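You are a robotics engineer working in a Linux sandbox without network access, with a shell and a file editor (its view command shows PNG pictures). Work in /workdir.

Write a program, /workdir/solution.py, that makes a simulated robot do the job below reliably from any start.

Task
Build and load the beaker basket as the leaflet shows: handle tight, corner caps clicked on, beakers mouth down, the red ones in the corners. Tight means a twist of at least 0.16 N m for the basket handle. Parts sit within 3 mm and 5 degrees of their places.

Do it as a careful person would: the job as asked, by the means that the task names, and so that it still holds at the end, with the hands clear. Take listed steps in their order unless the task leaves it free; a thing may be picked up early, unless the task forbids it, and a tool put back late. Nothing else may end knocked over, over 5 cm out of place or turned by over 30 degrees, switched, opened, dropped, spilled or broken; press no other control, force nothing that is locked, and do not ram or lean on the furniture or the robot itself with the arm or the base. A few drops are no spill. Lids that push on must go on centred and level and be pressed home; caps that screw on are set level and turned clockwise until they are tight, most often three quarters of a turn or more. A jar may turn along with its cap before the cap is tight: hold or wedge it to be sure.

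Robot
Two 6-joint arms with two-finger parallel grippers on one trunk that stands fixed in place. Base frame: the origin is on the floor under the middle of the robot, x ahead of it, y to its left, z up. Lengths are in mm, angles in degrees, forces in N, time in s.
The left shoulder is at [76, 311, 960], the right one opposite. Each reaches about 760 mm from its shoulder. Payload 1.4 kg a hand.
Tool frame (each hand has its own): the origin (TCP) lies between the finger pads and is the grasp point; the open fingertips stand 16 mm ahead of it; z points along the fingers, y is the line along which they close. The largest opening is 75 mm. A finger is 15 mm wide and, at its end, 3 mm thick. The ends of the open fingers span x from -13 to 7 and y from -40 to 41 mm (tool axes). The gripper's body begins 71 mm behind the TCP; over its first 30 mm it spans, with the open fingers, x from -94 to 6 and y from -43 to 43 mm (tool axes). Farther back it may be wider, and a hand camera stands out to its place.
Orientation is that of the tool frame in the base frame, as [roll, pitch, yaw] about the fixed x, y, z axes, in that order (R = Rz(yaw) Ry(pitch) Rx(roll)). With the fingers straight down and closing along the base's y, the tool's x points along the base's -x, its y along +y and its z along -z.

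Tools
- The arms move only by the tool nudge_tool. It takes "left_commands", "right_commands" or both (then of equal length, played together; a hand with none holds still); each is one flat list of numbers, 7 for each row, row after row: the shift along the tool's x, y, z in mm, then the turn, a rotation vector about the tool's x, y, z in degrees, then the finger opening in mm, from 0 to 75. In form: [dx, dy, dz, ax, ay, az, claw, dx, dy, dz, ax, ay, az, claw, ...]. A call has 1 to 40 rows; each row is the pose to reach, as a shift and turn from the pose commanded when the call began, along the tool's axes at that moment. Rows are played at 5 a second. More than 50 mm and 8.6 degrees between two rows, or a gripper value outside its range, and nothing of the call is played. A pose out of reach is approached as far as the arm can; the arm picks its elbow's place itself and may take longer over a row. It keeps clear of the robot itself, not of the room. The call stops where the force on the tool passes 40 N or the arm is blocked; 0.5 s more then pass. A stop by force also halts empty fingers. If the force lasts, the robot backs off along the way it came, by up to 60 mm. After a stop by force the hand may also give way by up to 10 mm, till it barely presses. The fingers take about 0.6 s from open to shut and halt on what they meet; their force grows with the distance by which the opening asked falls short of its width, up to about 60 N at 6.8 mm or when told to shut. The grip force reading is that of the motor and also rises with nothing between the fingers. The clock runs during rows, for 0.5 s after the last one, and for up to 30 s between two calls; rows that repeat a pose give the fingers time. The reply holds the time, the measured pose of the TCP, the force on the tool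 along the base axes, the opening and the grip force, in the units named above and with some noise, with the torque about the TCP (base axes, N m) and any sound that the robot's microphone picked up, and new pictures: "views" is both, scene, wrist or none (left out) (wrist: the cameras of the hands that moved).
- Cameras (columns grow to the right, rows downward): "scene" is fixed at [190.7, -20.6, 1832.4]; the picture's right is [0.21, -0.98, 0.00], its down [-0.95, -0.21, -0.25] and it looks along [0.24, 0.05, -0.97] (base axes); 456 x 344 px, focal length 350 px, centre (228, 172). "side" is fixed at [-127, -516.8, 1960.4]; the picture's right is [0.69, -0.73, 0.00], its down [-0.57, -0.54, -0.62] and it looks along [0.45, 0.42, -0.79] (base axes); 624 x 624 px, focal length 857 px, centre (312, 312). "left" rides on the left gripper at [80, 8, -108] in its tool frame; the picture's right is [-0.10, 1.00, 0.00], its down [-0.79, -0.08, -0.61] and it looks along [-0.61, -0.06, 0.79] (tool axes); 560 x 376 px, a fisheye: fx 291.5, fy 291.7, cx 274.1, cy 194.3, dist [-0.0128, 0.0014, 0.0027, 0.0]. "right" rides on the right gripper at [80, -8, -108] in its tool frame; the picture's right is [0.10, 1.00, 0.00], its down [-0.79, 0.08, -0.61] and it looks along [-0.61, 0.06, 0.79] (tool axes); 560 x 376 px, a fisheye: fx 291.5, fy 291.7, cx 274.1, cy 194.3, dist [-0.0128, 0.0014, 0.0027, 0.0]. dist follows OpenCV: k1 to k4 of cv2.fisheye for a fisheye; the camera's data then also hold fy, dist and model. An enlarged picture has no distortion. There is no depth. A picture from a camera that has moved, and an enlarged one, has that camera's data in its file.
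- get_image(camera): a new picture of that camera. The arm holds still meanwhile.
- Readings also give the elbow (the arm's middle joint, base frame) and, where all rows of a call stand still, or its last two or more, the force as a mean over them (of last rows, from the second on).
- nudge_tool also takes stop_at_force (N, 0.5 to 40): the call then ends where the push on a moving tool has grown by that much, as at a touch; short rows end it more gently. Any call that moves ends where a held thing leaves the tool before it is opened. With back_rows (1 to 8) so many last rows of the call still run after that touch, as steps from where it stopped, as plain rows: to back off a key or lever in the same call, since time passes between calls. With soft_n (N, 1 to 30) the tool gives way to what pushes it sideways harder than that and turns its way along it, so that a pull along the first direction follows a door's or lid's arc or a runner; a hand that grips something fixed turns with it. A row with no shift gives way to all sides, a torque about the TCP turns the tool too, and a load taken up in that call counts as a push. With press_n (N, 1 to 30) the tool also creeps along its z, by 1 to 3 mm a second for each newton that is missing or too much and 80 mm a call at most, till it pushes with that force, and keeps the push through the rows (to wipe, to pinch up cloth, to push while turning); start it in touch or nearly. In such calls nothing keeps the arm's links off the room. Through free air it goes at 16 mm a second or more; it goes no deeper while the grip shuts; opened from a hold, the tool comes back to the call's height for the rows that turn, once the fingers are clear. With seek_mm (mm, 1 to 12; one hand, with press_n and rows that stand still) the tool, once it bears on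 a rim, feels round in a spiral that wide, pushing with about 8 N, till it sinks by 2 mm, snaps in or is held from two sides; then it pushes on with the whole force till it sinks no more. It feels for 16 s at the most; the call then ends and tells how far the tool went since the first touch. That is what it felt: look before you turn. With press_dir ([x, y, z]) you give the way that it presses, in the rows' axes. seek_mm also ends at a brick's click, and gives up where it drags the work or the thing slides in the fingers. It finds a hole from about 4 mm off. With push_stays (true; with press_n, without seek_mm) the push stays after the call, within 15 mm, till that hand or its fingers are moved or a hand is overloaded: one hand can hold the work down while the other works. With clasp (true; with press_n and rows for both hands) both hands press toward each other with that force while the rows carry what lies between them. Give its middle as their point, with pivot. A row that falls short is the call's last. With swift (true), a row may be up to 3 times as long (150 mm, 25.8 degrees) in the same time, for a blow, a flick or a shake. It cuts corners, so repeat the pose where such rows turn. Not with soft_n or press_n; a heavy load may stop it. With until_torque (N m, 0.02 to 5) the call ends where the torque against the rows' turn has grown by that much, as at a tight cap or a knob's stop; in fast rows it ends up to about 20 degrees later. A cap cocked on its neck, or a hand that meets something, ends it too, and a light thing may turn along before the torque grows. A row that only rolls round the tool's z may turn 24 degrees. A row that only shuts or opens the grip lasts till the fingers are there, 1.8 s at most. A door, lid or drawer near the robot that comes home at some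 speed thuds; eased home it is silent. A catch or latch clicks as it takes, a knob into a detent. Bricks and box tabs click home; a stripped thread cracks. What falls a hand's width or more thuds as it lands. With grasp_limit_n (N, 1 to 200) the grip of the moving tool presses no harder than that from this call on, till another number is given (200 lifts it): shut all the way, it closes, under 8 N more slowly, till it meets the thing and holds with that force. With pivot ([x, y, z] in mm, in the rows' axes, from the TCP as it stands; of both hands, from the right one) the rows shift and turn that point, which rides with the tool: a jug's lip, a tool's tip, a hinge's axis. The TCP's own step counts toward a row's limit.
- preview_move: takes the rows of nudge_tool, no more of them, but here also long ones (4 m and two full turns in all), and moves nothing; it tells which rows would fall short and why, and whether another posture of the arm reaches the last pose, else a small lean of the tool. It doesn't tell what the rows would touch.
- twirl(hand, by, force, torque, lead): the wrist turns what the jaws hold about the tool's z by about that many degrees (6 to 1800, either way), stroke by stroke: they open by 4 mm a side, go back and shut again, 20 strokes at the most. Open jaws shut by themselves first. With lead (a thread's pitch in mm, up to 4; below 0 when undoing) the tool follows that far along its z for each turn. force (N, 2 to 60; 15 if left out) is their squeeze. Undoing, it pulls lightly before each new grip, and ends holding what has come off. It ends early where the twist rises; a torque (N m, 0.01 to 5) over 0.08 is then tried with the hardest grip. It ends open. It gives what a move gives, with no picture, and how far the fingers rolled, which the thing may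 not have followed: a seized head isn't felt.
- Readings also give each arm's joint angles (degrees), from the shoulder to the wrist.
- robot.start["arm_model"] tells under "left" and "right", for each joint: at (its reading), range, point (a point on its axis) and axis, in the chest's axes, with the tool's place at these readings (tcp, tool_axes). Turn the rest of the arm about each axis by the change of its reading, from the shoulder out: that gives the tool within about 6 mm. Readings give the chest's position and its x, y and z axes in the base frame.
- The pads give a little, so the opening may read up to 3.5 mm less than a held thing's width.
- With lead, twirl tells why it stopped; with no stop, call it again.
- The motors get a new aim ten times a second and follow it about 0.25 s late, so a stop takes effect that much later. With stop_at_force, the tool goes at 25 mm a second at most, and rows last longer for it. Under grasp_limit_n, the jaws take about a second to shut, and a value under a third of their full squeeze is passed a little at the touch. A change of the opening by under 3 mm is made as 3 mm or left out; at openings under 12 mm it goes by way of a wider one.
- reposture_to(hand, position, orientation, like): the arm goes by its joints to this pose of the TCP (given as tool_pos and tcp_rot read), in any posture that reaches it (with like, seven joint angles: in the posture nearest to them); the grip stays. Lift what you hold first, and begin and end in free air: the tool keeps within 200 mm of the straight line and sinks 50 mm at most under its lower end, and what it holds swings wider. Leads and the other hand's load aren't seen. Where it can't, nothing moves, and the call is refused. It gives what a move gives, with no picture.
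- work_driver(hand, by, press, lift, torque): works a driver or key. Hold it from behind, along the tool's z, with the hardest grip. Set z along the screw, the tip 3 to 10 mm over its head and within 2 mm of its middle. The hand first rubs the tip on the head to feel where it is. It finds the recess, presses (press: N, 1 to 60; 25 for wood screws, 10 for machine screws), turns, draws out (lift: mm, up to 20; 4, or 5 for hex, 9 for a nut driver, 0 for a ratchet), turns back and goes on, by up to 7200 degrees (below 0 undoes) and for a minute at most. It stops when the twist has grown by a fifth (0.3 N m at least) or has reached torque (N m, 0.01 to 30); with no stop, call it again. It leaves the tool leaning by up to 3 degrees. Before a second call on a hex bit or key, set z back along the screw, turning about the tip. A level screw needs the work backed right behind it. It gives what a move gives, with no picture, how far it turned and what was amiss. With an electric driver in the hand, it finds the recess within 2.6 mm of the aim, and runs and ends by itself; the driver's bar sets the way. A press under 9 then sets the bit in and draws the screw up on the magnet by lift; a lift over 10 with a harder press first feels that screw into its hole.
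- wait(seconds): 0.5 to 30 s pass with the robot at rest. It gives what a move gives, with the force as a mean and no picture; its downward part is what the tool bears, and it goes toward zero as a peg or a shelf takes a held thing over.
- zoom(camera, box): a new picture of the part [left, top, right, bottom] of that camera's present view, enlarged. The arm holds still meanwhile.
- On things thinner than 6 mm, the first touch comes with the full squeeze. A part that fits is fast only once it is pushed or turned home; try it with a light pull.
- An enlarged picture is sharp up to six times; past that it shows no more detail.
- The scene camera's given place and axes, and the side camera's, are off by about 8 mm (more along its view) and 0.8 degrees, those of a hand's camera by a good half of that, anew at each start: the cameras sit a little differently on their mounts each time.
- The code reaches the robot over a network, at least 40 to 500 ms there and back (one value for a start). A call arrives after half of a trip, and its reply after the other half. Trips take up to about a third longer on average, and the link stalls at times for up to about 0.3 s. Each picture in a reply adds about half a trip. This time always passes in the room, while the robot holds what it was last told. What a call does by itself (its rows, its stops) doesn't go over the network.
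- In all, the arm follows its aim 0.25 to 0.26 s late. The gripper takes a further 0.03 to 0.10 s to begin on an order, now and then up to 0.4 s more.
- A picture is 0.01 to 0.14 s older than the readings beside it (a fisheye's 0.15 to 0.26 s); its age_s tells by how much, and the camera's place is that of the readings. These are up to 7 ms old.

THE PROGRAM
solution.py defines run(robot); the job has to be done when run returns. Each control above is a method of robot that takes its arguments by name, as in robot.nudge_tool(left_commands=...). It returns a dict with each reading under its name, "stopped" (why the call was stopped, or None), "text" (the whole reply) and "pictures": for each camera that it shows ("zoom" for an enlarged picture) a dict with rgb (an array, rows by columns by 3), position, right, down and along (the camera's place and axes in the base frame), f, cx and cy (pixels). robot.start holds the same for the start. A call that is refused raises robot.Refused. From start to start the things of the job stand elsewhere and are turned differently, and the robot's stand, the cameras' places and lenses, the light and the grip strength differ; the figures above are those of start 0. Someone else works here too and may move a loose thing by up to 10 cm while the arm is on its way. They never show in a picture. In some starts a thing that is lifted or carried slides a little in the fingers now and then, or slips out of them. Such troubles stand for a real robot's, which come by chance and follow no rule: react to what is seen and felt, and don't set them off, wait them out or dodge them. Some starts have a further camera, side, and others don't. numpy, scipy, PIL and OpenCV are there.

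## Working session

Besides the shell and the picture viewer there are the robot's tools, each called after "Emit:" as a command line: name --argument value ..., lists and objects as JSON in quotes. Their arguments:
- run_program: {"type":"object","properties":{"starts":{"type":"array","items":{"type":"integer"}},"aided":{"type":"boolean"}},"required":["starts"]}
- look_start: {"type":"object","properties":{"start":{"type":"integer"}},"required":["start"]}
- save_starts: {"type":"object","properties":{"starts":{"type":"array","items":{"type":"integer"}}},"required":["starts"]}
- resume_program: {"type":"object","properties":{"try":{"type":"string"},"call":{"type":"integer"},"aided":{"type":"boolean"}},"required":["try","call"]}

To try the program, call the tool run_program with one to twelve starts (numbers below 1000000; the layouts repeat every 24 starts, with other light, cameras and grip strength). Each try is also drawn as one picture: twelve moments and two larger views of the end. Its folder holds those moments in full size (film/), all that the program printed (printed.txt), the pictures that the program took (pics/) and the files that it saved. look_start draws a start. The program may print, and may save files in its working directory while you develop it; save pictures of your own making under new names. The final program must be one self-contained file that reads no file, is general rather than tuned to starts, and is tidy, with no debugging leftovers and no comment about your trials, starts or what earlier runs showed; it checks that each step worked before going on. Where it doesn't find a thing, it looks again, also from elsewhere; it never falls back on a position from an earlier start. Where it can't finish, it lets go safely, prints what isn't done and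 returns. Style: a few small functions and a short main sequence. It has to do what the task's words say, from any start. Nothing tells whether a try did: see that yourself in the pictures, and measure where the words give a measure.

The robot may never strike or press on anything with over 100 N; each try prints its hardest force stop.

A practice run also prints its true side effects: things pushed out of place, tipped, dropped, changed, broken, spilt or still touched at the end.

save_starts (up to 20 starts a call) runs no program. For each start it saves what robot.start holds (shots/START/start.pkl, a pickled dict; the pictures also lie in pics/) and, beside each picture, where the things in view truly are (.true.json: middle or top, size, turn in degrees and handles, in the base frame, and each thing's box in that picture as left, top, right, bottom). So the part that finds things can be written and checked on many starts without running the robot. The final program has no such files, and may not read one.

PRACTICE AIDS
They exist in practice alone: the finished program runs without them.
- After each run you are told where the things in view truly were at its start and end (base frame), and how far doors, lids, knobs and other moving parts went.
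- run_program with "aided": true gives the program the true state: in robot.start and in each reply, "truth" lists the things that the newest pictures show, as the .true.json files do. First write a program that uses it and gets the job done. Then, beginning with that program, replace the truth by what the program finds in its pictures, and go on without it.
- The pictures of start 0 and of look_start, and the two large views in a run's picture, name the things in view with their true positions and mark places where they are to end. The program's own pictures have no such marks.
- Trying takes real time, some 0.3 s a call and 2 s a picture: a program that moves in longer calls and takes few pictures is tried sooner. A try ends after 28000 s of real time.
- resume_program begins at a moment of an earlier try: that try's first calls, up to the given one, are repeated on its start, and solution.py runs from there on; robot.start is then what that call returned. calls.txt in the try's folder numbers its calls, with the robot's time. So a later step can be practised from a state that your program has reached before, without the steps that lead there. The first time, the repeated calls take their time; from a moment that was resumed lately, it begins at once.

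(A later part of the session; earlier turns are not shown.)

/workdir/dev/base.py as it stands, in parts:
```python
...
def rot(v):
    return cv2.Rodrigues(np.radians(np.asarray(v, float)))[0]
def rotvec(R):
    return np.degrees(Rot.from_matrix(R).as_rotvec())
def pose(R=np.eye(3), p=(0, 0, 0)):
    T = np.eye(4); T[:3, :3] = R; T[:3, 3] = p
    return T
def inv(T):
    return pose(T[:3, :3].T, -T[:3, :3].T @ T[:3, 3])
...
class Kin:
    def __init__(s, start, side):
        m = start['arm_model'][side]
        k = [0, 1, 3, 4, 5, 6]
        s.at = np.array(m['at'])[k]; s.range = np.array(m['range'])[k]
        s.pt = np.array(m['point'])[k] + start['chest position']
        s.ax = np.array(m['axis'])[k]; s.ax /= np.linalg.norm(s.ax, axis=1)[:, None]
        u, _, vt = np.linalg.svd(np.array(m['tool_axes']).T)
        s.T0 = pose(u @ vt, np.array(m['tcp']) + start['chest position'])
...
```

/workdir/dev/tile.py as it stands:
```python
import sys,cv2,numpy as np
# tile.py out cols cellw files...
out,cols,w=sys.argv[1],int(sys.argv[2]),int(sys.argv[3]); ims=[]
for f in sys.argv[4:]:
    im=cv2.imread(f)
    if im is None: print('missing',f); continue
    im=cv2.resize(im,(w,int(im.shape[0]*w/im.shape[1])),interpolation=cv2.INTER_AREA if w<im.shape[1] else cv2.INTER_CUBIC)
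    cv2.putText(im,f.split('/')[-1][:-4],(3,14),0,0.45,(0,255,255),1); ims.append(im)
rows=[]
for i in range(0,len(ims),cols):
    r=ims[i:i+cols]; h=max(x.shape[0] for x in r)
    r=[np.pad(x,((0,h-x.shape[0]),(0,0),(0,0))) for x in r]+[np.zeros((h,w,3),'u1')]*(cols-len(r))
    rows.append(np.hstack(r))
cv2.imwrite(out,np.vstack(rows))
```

View /workdir/tmp/a.png

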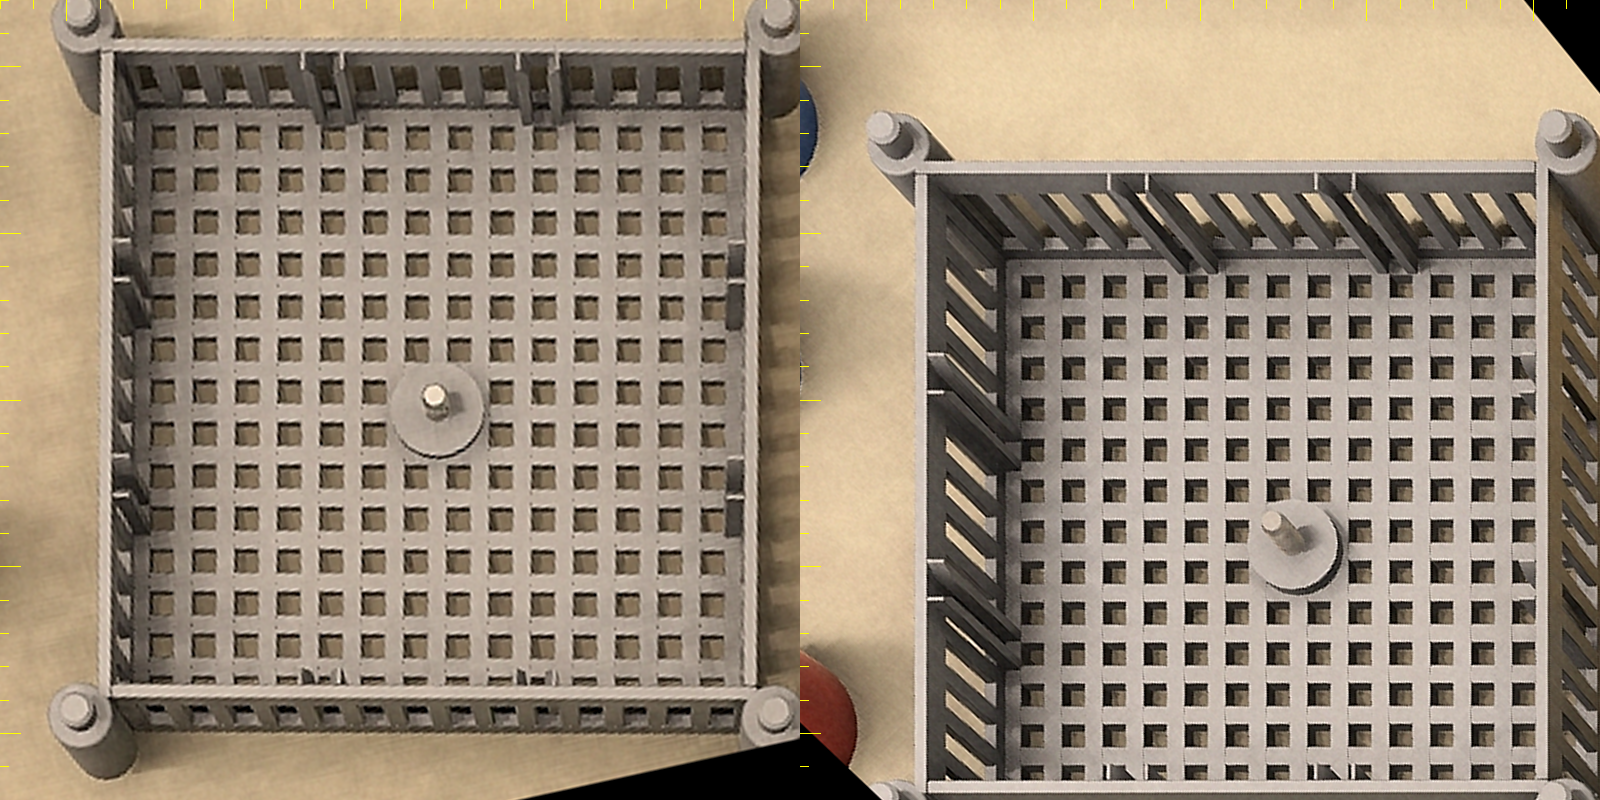

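```bash
cd /workdir; cat > dev/vis0.py <<'E'
from base import *
np.set_printoptions(precision=2, suppress=True, linewidth=220)
def move(T, P): return P @ T[:3, :3].T + T[:3, 3]
class Shot:
    def __init__(s, pic):
        s.rgb = pic['rgb']; s.f = pic['f']; s.c = np.array([pic['cx'], pic['cy']]) - .5
        u, _, vt = np.linalg.svd(np.array([pic['right'], pic['down'], pic['along']]).T)
        s.told = pose(u @ vt, pic['position']); s.C = s.told.copy()
        s.log = np.log(cv2.GaussianBlur(s.rgb.astype('f4'), (0, 0), .8) + 12)
        s.grey = s.log.mean(2)
    def px(s, P, C=None):
        C = s.C if C is None else C
        Q = (P - C[:3, 3]) @ C[:3, :3]
        return Q[:, :2] / np.maximum(Q[:, 2:], 1) * s.f + s.c
    def inside(s, uv, m=3):
        return (uv > m).all(1) & (uv < np.array(s.rgb.shape[1::-1]) - 1 - m).all(1)
def sample(img, uv):
    uv = uv.astype('f4'); return cv2.remap(img, uv[..., 0], uv[..., 1], cv2.INTER_LINEAR, borderMode=cv2.BORDER_REPLICATE)
def normals(sh, P, T, S, C=None):
    uv = sh.px(P, C); t = sh.px(P + .1 * T, C) - uv; t /= np.linalg.norm(t, axis=1, keepdims=True) + 1e-9
    n = np.c_[-t[:, 1], t[:, 0]]
    return uv, n * np.where(((sh.px(P + .1 * S, C) - uv) * n).sum(1) < 0, -1, 1)[:, None]
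def find_edges(img, uv, n, reach, signed, cap=.08):
    t = np.arange(-reach - 2, reach + 3.)
    pts = uv[:, None] + t[None, :, None] * n[:, None]; side = n[:, None, ::-1] * (1, -1)
    prof = (sample(img, pts) + sample(img, pts + side) + sample(img, pts - side)) / 3
    g = (prof[:, 2:] - prof[:, :-2]) / 2
    g = np.where(signed[:, None], g, np.abs(g))
    a, b, c = g[:, :-2], g[:, 1:-1], g[:, 2:]; t = t[2:-2]
    w = np.clip(b / cap, 0, 1) * ((b >= a) & (b > c))
    k = (w * np.exp(-(t / reach) ** 2)).argmax(1); i = np.arange(len(k))
    a, b, c = a[i, k], b[i, k], c[i, k]
    return t[k] + np.clip(.5 * (a - c) / np.minimum(a - 2 * b + c, -1e-9), -.5, .5), w[i, k]
def hidden(P, eye, boxes):
    d = eye - P; d /= np.linalg.norm(d, axis=1, keepdims=True); d[np.abs(d) < 1e-9] = 1e-9
    a = (boxes[None, :, 0] - P[:, None]) / d[:, None]; b = (boxes[None, :, 1] - P[:, None]) / d[:, None]
    lo = np.minimum(a, b).max(2); hi = np.maximum(a, b).min(2)
    return ((hi > np.maximum(lo, 0) + .3)).any(1)
G0 = dict(p=12.7, h=7, fz=4, a=91.5, o=95.5, H=44, wp=12.7, ww=7, w0=8, w1=36, d=101.5, pr=10, pH=46, gr=5, gH=54, br=14, bH=8, sr=4, sH=22, s=31, sg=2.5, so=5.5, sd=5.5, sH2=38)
def basket(g, eye, full=False):
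    g = type('G', (), g); E = []
    X, Y, Z = np.eye(3)
    def add(P, T, S, signed, kind):
        P = np.atleast_2d(P); E.append(np.c_[P, np.broadcast_to(T, P.shape), np.broadcast_to(S, P.shape), np.full(len(P), signed), np.full(len(P), kind)])
    def line(a, b, n): return np.linspace(np.array(a, float), np.array(b, float), n)
    k = np.arange(14) - 6.5; out = []
    for q in range(4):
        R = rot([0, 0, 90 * q]); e = eye @ R; E.clear()
        u, v = [x.ravel() for x in np.meshgrid(k, k)]; m = np.hypot(u, v) > 1.7
        add(np.c_[u * g.p + g.h / 2, v * g.p, 0 * u + g.fz][m], Y, X, 1, 0)
        add(line((g.a, -85, g.H), (g.a, 85, g.H), 40), Y, X, e[0] < 91, 1)
        add(line((g.o, -85, g.H), (g.o, 85, g.H), 40), Y, -X, e[0] > 96, 1)
        if e[0] < 91: add(line((g.a, -85, g.fz), (g.a, 85, g.fz), 30), Y, -X, 1, 2)
        near, far = (g.a, g.o) if e[0] < 93 else (g.o, g.a)
        for sg in (-1, 1):
            for z in (18, 24, 30):
                y = k * g.wp + sg * g.ww / 2; ok = np.abs(e[1] - k * 12.7) * 4 < 4.5 * abs(e[0] - 93)
                ok &= np.abs(np.abs(k) - 2.5) > .6
                add(np.c_[np.where((k * 12.7 + sg * 3.5 - e[1]) * sg > 0, far, near), y, 0 * y + z][ok], Z, -sg * Y, 0, 3)
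        add(np.c_[0 * k + near, k * g.wp, 0 * k + g.w1][np.abs(np.abs(k) - 2.5) > .6], Y, -Z, 0, 3)
        if full and e[0] < 80:
            add(np.c_[0 * k + near, k * g.wp, 0 * k + g.w0][np.abs(np.abs(k) - 2.5) > .6], Y, Z, 0, 3)
            for s1 in (-1, 1):
                for s2 in (-1, 1):
                    for w in (g.sg, g.so): add(line((g.a - g.sd, s1 * g.s + s2 * w, 10), (g.a - g.sd, s1 * g.s + s2 * w, 34), 8), Z, Y, 0, 5)
        def ring(c, r, z, n, kind):
            t = np.arange(n) * 2 * np.pi / n; D = np.c_[np.cos(t), np.sin(t), 0 * t]
            m = D[:, :2] @ (e[:2] - np.round(c, -2)) > 0
            add((np.r_[c, z] + r * D)[m], np.cross(Z, D)[m], -D[m], 1, kind)
        def sides(c, r, z0, z1, n, kind):
            v = e[:2] - np.round(c, -2); v = np.r_[v / np.linalg.norm(v), 0]
            for sg in (-1, 1):
                D = sg * np.cross(Z, v); add(line(np.r_[c, z0] + r * D, np.r_[c, z1] + r * D, n), Z, D, 0, kind)
        c = np.array([g.d, g.d]); ring(c, g.pr, g.pH, 20, 4); sides(c, g.pr, 8, 40, 10, 4); ring(c, g.gr, g.gH, 14, 4)
        if q == 0:
            ring(np.zeros(2), g.br, g.bH, 30, 6)
            if full: ring(np.zeros(2), g.sr - 1, g.sH, 14, 6); sides(np.zeros(2), g.sr, 11, 19, 6, 6)
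        A = np.vstack(E); out.append(np.c_[A[:, :3] @ R.T, A[:, 3:6] @ R.T, A[:, 6:9] @ R.T, A[:, 9:]])
    return np.vstack(out)
def walls(g):
    a, o, H = g['a'] + .3, g['o'] - .3, g['H'] - .3; d = g['d']
    return np.array([[(a, -o, 0), (o, o, H)], [(-o, -o, 0), (-a, o, H)], [(-o, a, 0), (o, o, H)], [(-o, -o, 0), (o, -a, H)], [(-3, -3, 0), (3, 3, 20)]] + [[(i * d - 6.5, j * d - 6.5, 0), (i * d + 6.5, j * d + 6.5, 45)] for i in (-1, 1) for j in (-1, 1)])
def visible(sh, g, E):
    eye = sh.C[:3, 3]; W = walls(g); P = E[:, :3]
    d = eye - P; P2 = P + np.where(E[:, 10:] == 3, d / np.abs(np.where(np.abs(P[:, :1]) > np.abs(P[:, 1:2]), d[:, :1], d[:, 1:2])) * 4.2, 0)
    return ~hidden(P2, eye, W) & sh.inside(sh.px(P)) & ((P - eye) @ sh.C[:3, 2] > 20)
def nudged(C, x, c):
    R = rot(x[3:6]); return pose(R @ C[:3, :3], R @ (C[:3, 3] - c) + c + x[:3])
def refine(sh, E, reaches, prior=(1e-2, 1e-1)):
    P, T, S, sg = E[:, :3], E[:, 3:6], E[:, 6:9], E[:, 9] > 0; c = P.mean(0)
    for reach in reaches:
        uv, n = normals(sh, P, T, S); d, w = find_edges(sh.grey, uv, n, reach, sg)
        J = np.array([((sh.px(P, nudged(sh.C, e * .01, c)) - uv) * n).sum(1) / .01 for e in np.eye(6)]).T
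        x = np.zeros(6)
        for it in range(4):
            W = w / (1 + ((d - J @ x) / (reach * (.5, .3, .2, .2)[it])) ** 2) ** 2
            x = np.linalg.solve(J.T @ (J * W[:, None]) + np.diag(np.repeat(prior, 3)), J.T @ (W * d))
        sh.C = nudged(sh.C, x, c)
    return (w * np.exp(-((d - J @ x) / 1.0) ** 2))
def score(sh, E, C=None):
    uv, n = normals(sh, E[:, :3], E[:, 3:6], E[:, 6:9], C); m = sh.inside(uv)
    d, w = find_edges(sh.grey, uv, n, 2, E[:, 9] > 0)
    return w * m * np.exp(-(d / 1.5) ** 2)
def lock(sh, g, span=4):
    C0 = sh.C.copy(); E = basket(g, C0[:3, 3]); E = E[visible(sh, g, E)]; F = E[E[:, 10] == 0]
    if len(F) < 30: return 0
    best = (-1, C0); mid = F[:, :3].mean(0)
    for off in [(0, 0, 0), (-35, 0, 0), (35, 0, 0), (0, 35, 0), (0, -35, 0)]:
        sh.C = C0.copy(); c = mid + off; r = np.linalg.norm(F[:, :3] - c, axis=1); near = F[r < 25]
        if len(near) < 12: continue
        k = sh.f / np.linalg.norm(C0[:3, 3] - c)
        Cs = [pose(p=(i, j, 0)) @ C0 for i in np.arange(-6, 6.5, 1.25) for j in np.arange(-6, 6.5, 1.25)]
        sh.C = max(Cs, key=lambda C: score(sh, near, C).sum())
        for rad in (25, 40, 60, 90): refine(sh, F[r < rad], [max(2, int(1.5 * k))] * 2, prior=(1, 10))
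        s = refine(sh, F, [max(2, int(1.5 * k)), 2]).sum()
        if s > best[0]: best = (s, sh.C)
    C1 = best[1]; res = []
    for i in range(-span, span + 1):
        for j in range(-span, span + 1):
            sh.C = pose(p=(i * g['p'], j * g['p'], 0)) @ C1; res.append((score(sh, E).sum(), sh.C))
    res.sort(key=lambda t: -t[0]); out = []
    for _, C in res[:6]:
        sh.C = C; E = basket(g, C[:3, 3]); E = E[visible(sh, g, E)]
        if len(E) > 30: out.append((refine(sh, E, [5, 4, 3, 2]).sum(), sh.C))
    out.sort(key=lambda t: -t[0]); sh.C = out[0][1]
    return out[0][0], out[1][0]
def draw(sh, P, col=(0, 0, 255), im=None, k=2):
    im = cv2.resize(sh.rgb[..., ::-1], None, fx=k, fy=k, interpolation=cv2.INTER_CUBIC) if im is None else im
    for u in (sh.px(P) + .5) * k - .5:
        if np.abs(u).max() < 5000: cv2.circle(im, tuple(np.round(u * 8).astype(int)), 10, col, -1, cv2.LINE_AA, 3)
    return im
E
cat > tmp/f1.py <<'E'
import sys; sys.path.insert(0,'/workdir/dev')
from vis0 import *
S=[]
for run,B in (('008_start0',(510,50,742)),('008_start8',(460,50,742)),('008_start13',(510,-50,742))):
    L=pickle.load(open(f'runs/{run}/log.pkl','rb'))
    for e in L['log']:
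        if 'cam' not in e:
            if e['tag']=='settle': last=e
            continue
        if e['tag'][-2]=='f' and e['tag'][-3]=='t' or e['tag'] in('scene1','side1'): continue
        sh=Shot(e['r']['pictures']['zoom']); sh.told=pose(p=-np.array(B,float))@sh.told; sh.C=sh.told.copy()
        t=time.time(); s=lock(sh,G0); D=sh.C@inv(sh.told)
        if run=='008_start0': print(run,e['tag'],np.round(s),sh.C[:3,3]-sh.told[:3,3],rotvec(D[:3,:3]),round(time.time()-t,1))
        S.append(dict(run=run,B=B,tag=e['tag'],cam=e['cam'],pic=e['r']['pictures']['zoom'],C=sh.C,told=sh.told,s=s,read=last['r'] if e['cam'] in('left','right') else None,cmd=last['cmd'] if e['cam'] in('left','right') else None))
        if run=='008_start0' and e['tag'] in('scene0','side0','right0','left1'):
            E=basket(G0,sh.C[:3,3],1); cv2.imwrite(f'tmp/{e["tag"]}.png',draw(sh,E[visible(sh,G0,E),:3]))
pickle.dump(S,open('tmp/S.pkl','wb'))
E
python3 tmp/f1.py; python3 dev/tile.py tmp/a.png 2 800 tmp/scene0.png tmp/side0.png tmp/right0.png tmp/left1.png
```

```text
008_start0 scene0 [996. 904.] [-16.3   -0.25  -7.86] [ 0.52 -1.09  0.28] 0.3
008_start0 side0 [729. 698.] [17.72 11.8  -2.92] [ 0.01 -0.3  -0.09] 0.3
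008_start0 right0 [636. 582.] [ 2.89  7.08 -1.57] [ 0.41  1.06 -1.81] 0.2
008_start0 right1 [804. 714.] [9.91 0.65 6.19] [-0.71  0.19 -2.72] 0.3
008_start0 right2 [672. 607.] [10.25  0.8   6.18] [-1.11  0.65 -2.18] 0.3
008_start0 right3 [824. 737.] [ 4.72 13.39  2.56] [-0.43  0.09 -2.32] 0.3
008_start0 right4 [670. 603.] [8.5  3.03 7.16] [-2.02  1.45 -2.36] 0.3
008_start0 right5 [876. 782.] [ 5.83 10.1   1.95] [-0.12  0.67 -2.52] 0.3
008_start0 right6 [646. 582.] [ 3.52  6.99 -2.33] [ 0.03  1.08 -2.4 ] 0.3
008_start0 right7 [669. 555.] [6.32 0.44 0.91] [-1.09  1.39 -2.71] 0.3
008_start0 right8 [478. 450.] [10.01 -2.94  2.27] [-0.26  2.84 -1.25] 0.3
008_start0 right9 [826. 750.] [4.42 9.36 0.48] [ 0.12  0.31 -2.35] 0.3
008_start0 right10 [786. 712.] [ 5.1   9.77 -0.02] [ 0.14 -0.05 -2.34] 0.3
008_start0 right11 [833. 734.] [6.16 9.95 3.54] [ 0.09  0.14 -2.65] 0.3
008_start0 right12 [826. 769.] [5.19 9.5  1.59] [ 0.17  0.35 -2.57] 0.3
008_start0 right13 [758. 675.] [7.59 1.59 4.31] [-0.62  0.55 -2.72] 0.3
008_start0 right14 [694. 641.] [6.8  9.01 3.63] [-0.02  0.82 -2.1 ] 0.3
008_start0 right15 [720. 664.] [10.63 -0.1   4.42] [-1.87  0.62 -2.39] 0.3
008_start0 right16 [558. 479.] [10.22 -7.95 -0.88] [-0.32  1.39 -1.72] 0.3
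008_start0 right17 [724. 661.] [ 5.45 10.11  5.02] [-0.54  0.6  -2.29] 0.3
008_start0 right18 [855. 758.] [10.11 -2.01  4.04] [-0.51  0.74 -2.67] 0.3
008_start0 right19 [782. 690.] [7.38 0.84 4.84] [-1.21  0.41 -2.52] 0.3
008_start0 right20 [719. 660.] [4.84 5.43 5.27] [-0.25  0.67 -2.28] 0.3
008_start0 right21 [376. 346.] [ 12.44 -26.48   0.76] [ 0.41  2.41 -0.67] 0.3
008_start0 left0 [703. 618.] [ 6.2   6.49 -1.88] [ 0.82 -1.78  0.86] 0.3
008_start0 left1 [807. 756.] [ 6.81  5.53 -3.5 ] [ 0.38 -1.99  0.76] 0.3
008_start0 left2 [677. 609.] [ 6.66  0.24 -4.78] [ 0.1  -1.6   0.44] 0.3
008_start0 left3 [787. 694.] [ 7.49  5.77 -2.39] [ 0.64 -1.77  0.59] 0.4
008_start0 left4 [728. 649.] [11.46  7.04 -0.84] [-0.01 -1.22  0.21] 0.3
008_start0 left5 [791. 729.] [ 6.    6.38 -1.93] [ 0.33 -1.75  0.77] 0.3
008_start0 left6 [776. 727.] [ 8.19 10.21 -0.53] [-0.21 -1.57  0.63] 0.3
008_start0 left7 [715. 662.] [ 7.97  8.23 -1.91] [ 0.02 -1.56  0.31] 0.3
008_start0 left8 [706. 649.] [ 9.19  4.86 -1.19] [ 0.18 -1.31  0.24] 0.3
008_start0 left9 [656. 627.] [ 7.41  9.67 -2.19] [ 0.13 -1.42  0.58] 0.3
008_start0 left10 [671. 617.] [ 9.18  7.5  -6.33] [-0.37 -1.75  0.55] 0.3
008_start0 left11 [662. 573.] [ 9.33 -1.34 -6.29] [ 0.45 -1.69  0.56] 0.3
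008_start0 left12 [773. 690.] [ 6.1   6.43 -0.42] [ 0.5  -1.95  0.34] 0.2
008_start0 left13 [627. 600.] [ 8.69 10.2  -0.98] [ 0.4  -1.38  0.45] 0.2
008_start0 left14 [677. 624.] [ 9.48  2.94 -5.39] [ 0.2  -1.82  0.61] 0.3
008_start0 left15 [658. 593.] [ 8.92  6.7  -3.7 ] [-0.08 -1.62  0.32] 0.5
008_start0 left16 [799. 765.] [ 7.67  9.97 -0.47] [ 0.15 -1.77  0.71] 0.3
008_start0 left17 [702. 645.] [ 6.65  5.11 -4.33] [-0.02 -1.85  0.22] 0.3
008_start0 left18 [645. 561.] [ 6.01  7.44 -0.63] [ 0.48 -2.23  0.6 ] 0.3
008_start0 left19 [639. 580.] [ 6.79  5.68 -6.14] [-0.12 -1.92  0.47] 0.3
008_start0 left20 [708. 653.] [ 5.27  7.69 -2.88] [ 0.04 -2.07  0.79] 0.3
008_start0 left21 [722. 667.] [ 7.45  5.34 -3.18] [ 0.29 -1.85  0.64] 0.2/workdir/dev/vis0.py:85: RuntimeWarning: divide by zero encountered in divide
  d = eye - P; P2 = P + np.where(E[:, 10:] == 3, d / np.abs(np.where(np.abs(P[:, :1]) > np.abs(P[:, 1:2]), d[:, :1], d[:, 1:2])) * 4.2, 0)
/workdir/dev/vis0.py:85: RuntimeWarning: invalid value encountered in divide
  d = eye - P; P2 = P + np.where(E[:, 10:] == 3, d / np.abs(np.where(np.abs(P[:, :1]) > np.abs(P[:, 1:2]), d[:, :1], d[:, 1:2])) * 4.2, 0)
```

View /workdir/tmp/a.png

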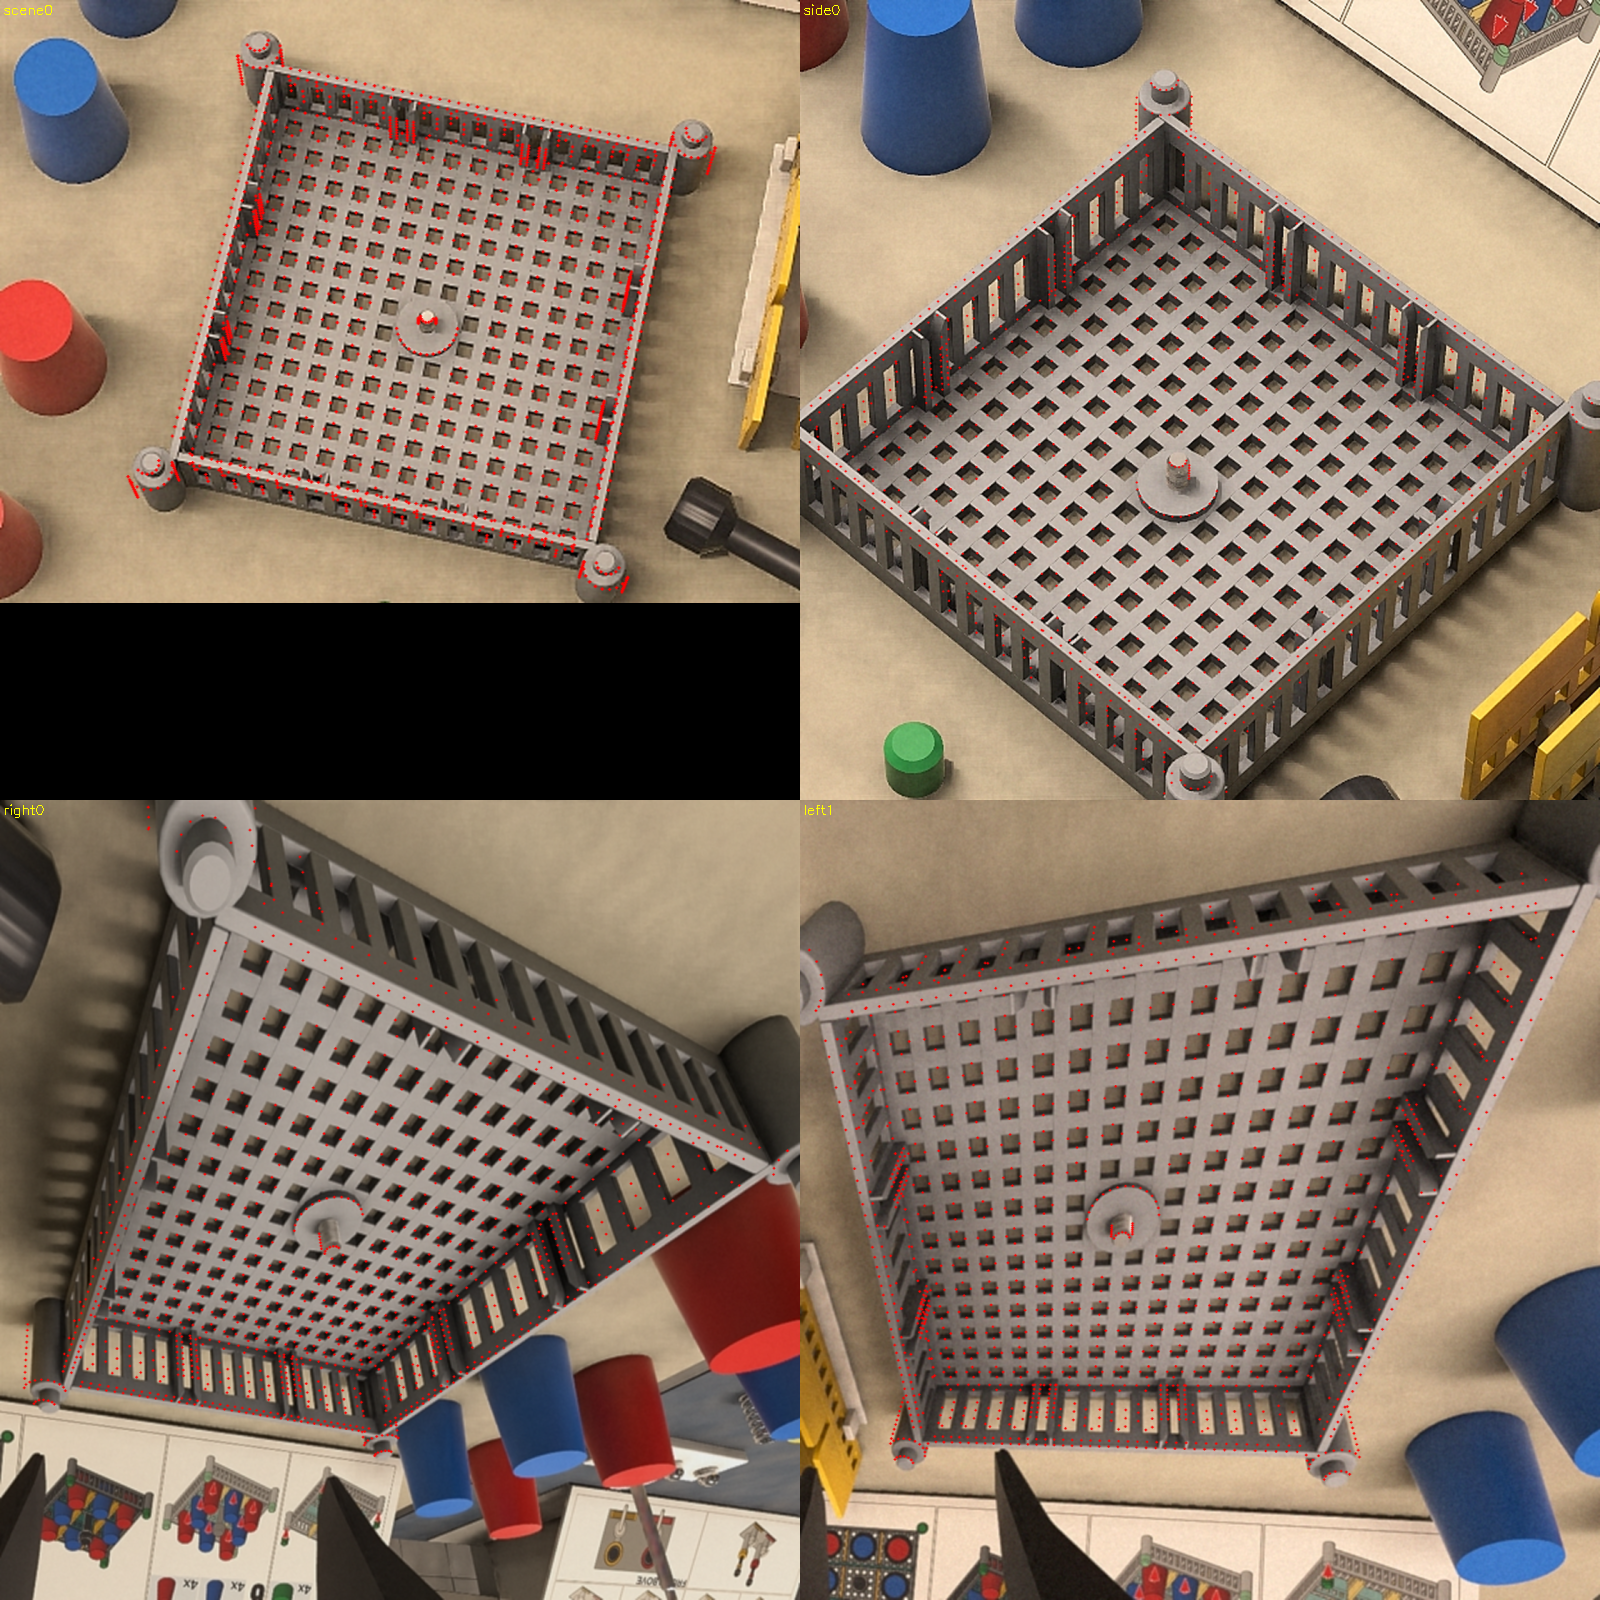

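```bash
cd /workdir; cat > tmp/f2.py <<'E'
import sys; sys.path.insert(0,'/workdir/dev')
from vis0 import *
import warnings; warnings.simplefilter('ignore')
S=pickle.load(open('tmp/S.pkl','rb')); g=dict(G0)
sel=[s for s in S if s['s'][0]>600][::3]+[s for s in S if s['cam'] in('scene','side')]
shots=[]
for s in sel:
    sh=Shot(s['pic']); sh.C=s['C'].copy(); shots.append(sh)
def repose(kinds):
    for sh in shots:
        E=basket(g,sh.C[:3,3]); E=E[visible(sh,g,E)&np.isin(E[:,10],kinds)]; refine(sh,E,[3,2,2])
def total(g2,kinds):
    t=0
    for sh in shots:
        E=basket(g2,sh.C[:3,3],1); E=E[np.isin(E[:,10],kinds)]
        uv,n=normals(sh,E[:,:3],E[:,3:6],E[:,6:9]); m=sh.inside(uv)
        d=sample(sh.grey,(uv+n*.7)[None])[0]-sample(sh.grey,(uv-n*.7)[None])[0]
        t+=(np.where(E[:,9]>0,d,np.abs(d))*m).sum()
    return t
from scipy.optimize import minimize
def opt(names,kinds,spans=None):
    import itertools
    f=lambda x:-total({**g,**dict(zip(names,x))},kinds); x0=np.array([g[n] for n in names],float)
    if spans: x0=min((x0+np.array(d) for d in itertools.product(*[np.linspace(-s,s,7) for s in spans])),key=f)
    r=minimize(f,x0,method='Nelder-Mead',options=dict(initial_simplex=np.vstack([x0,x0+.4*np.eye(len(x0))]),xatol=.02,fatol=1,maxfev=60))
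    g.update(zip(names,r.x)); print(dict(zip(names,r.x.round(2))),round(r.fun),flush=True)
repose([0]); opt(['h'],[0]); repose([0])
opt(['a'],[2],[3]); g['o']=g['a']+4
opt(['H'],[1],[4]); opt(['a','o','H'],[1]); 
opt(['wp','ww'],[3],[.6,1.5]); opt(['w0'],[3],[4]); opt(['w1'],[3],[4])
opt(['d','pr'],[4],[2,1.5]); opt(['pH'],[4],[4]); opt(['gH','gr'],[4],[4,1]); opt(['d','pr','pH','gH','gr'],[4])
opt(['br','bH'],[6]); opt(['sr','sH'],[6],[.6,3]); opt(['s','sd'],[5],[1.2,2]); opt(['s','sd','sg','so'],[5])
pickle.dump(g,open('tmp/g.pkl','wb'))
for i,k in enumerate((0,9,-1,-2)):
    sh=shots[k]; E=basket(g,sh.C[:3,3],1); cv2.imwrite(f'tmp/v{i}.png',draw(sh,E[visible(sh,g,E),:3]))
E
time python3 tmp/f2.py; python3 dev/tile.py tmp/a.png 2 800 tmp/v[0-3].png
```

```text
{'h': np.float64(6.71)} -7688
{'a': np.float64(91.11)} -283
{'H': np.float64(48.09)} -2018
{'a': np.float64(90.93), 'o': np.float64(94.85), 'H': np.float64(48.11)} -2143
{'wp': np.float64(12.84), 'ww': np.float64(3.83)} -1036
{'w0': np.float64(9.02)} -1093
{'w1': np.float64(37.88)} -1195
{'d': np.float64(100.46), 'pr': np.float64(8.76)} -370
{'pH': np.float64(46.9)} -393
{'gH': np.float64(54.75), 'gr': np.float64(3.8)} -463
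{'d': np.float64(99.86), 'pr': np.float64(9.42), 'pH': np.float64(48.02), 'gH': np.float64(54.69), 'gr': np.float64(3.73)} -522
{'br': np.float64(13.64), 'bH': np.float64(7.62)} -200
{'sr': np.float64(3.89), 'sH': np.float64(22.22)} -204
{'s': np.float64(30.95), 'sd': np.float64(4.8)} -764
{'s': np.float64(30.97), 'sd': np.float64(4.81), 'sg': np.float64(2.6), 'so': np.float64(6.24)} -873
real	1m32.471s
user	1m27.667s
sys	0m0.379s
```

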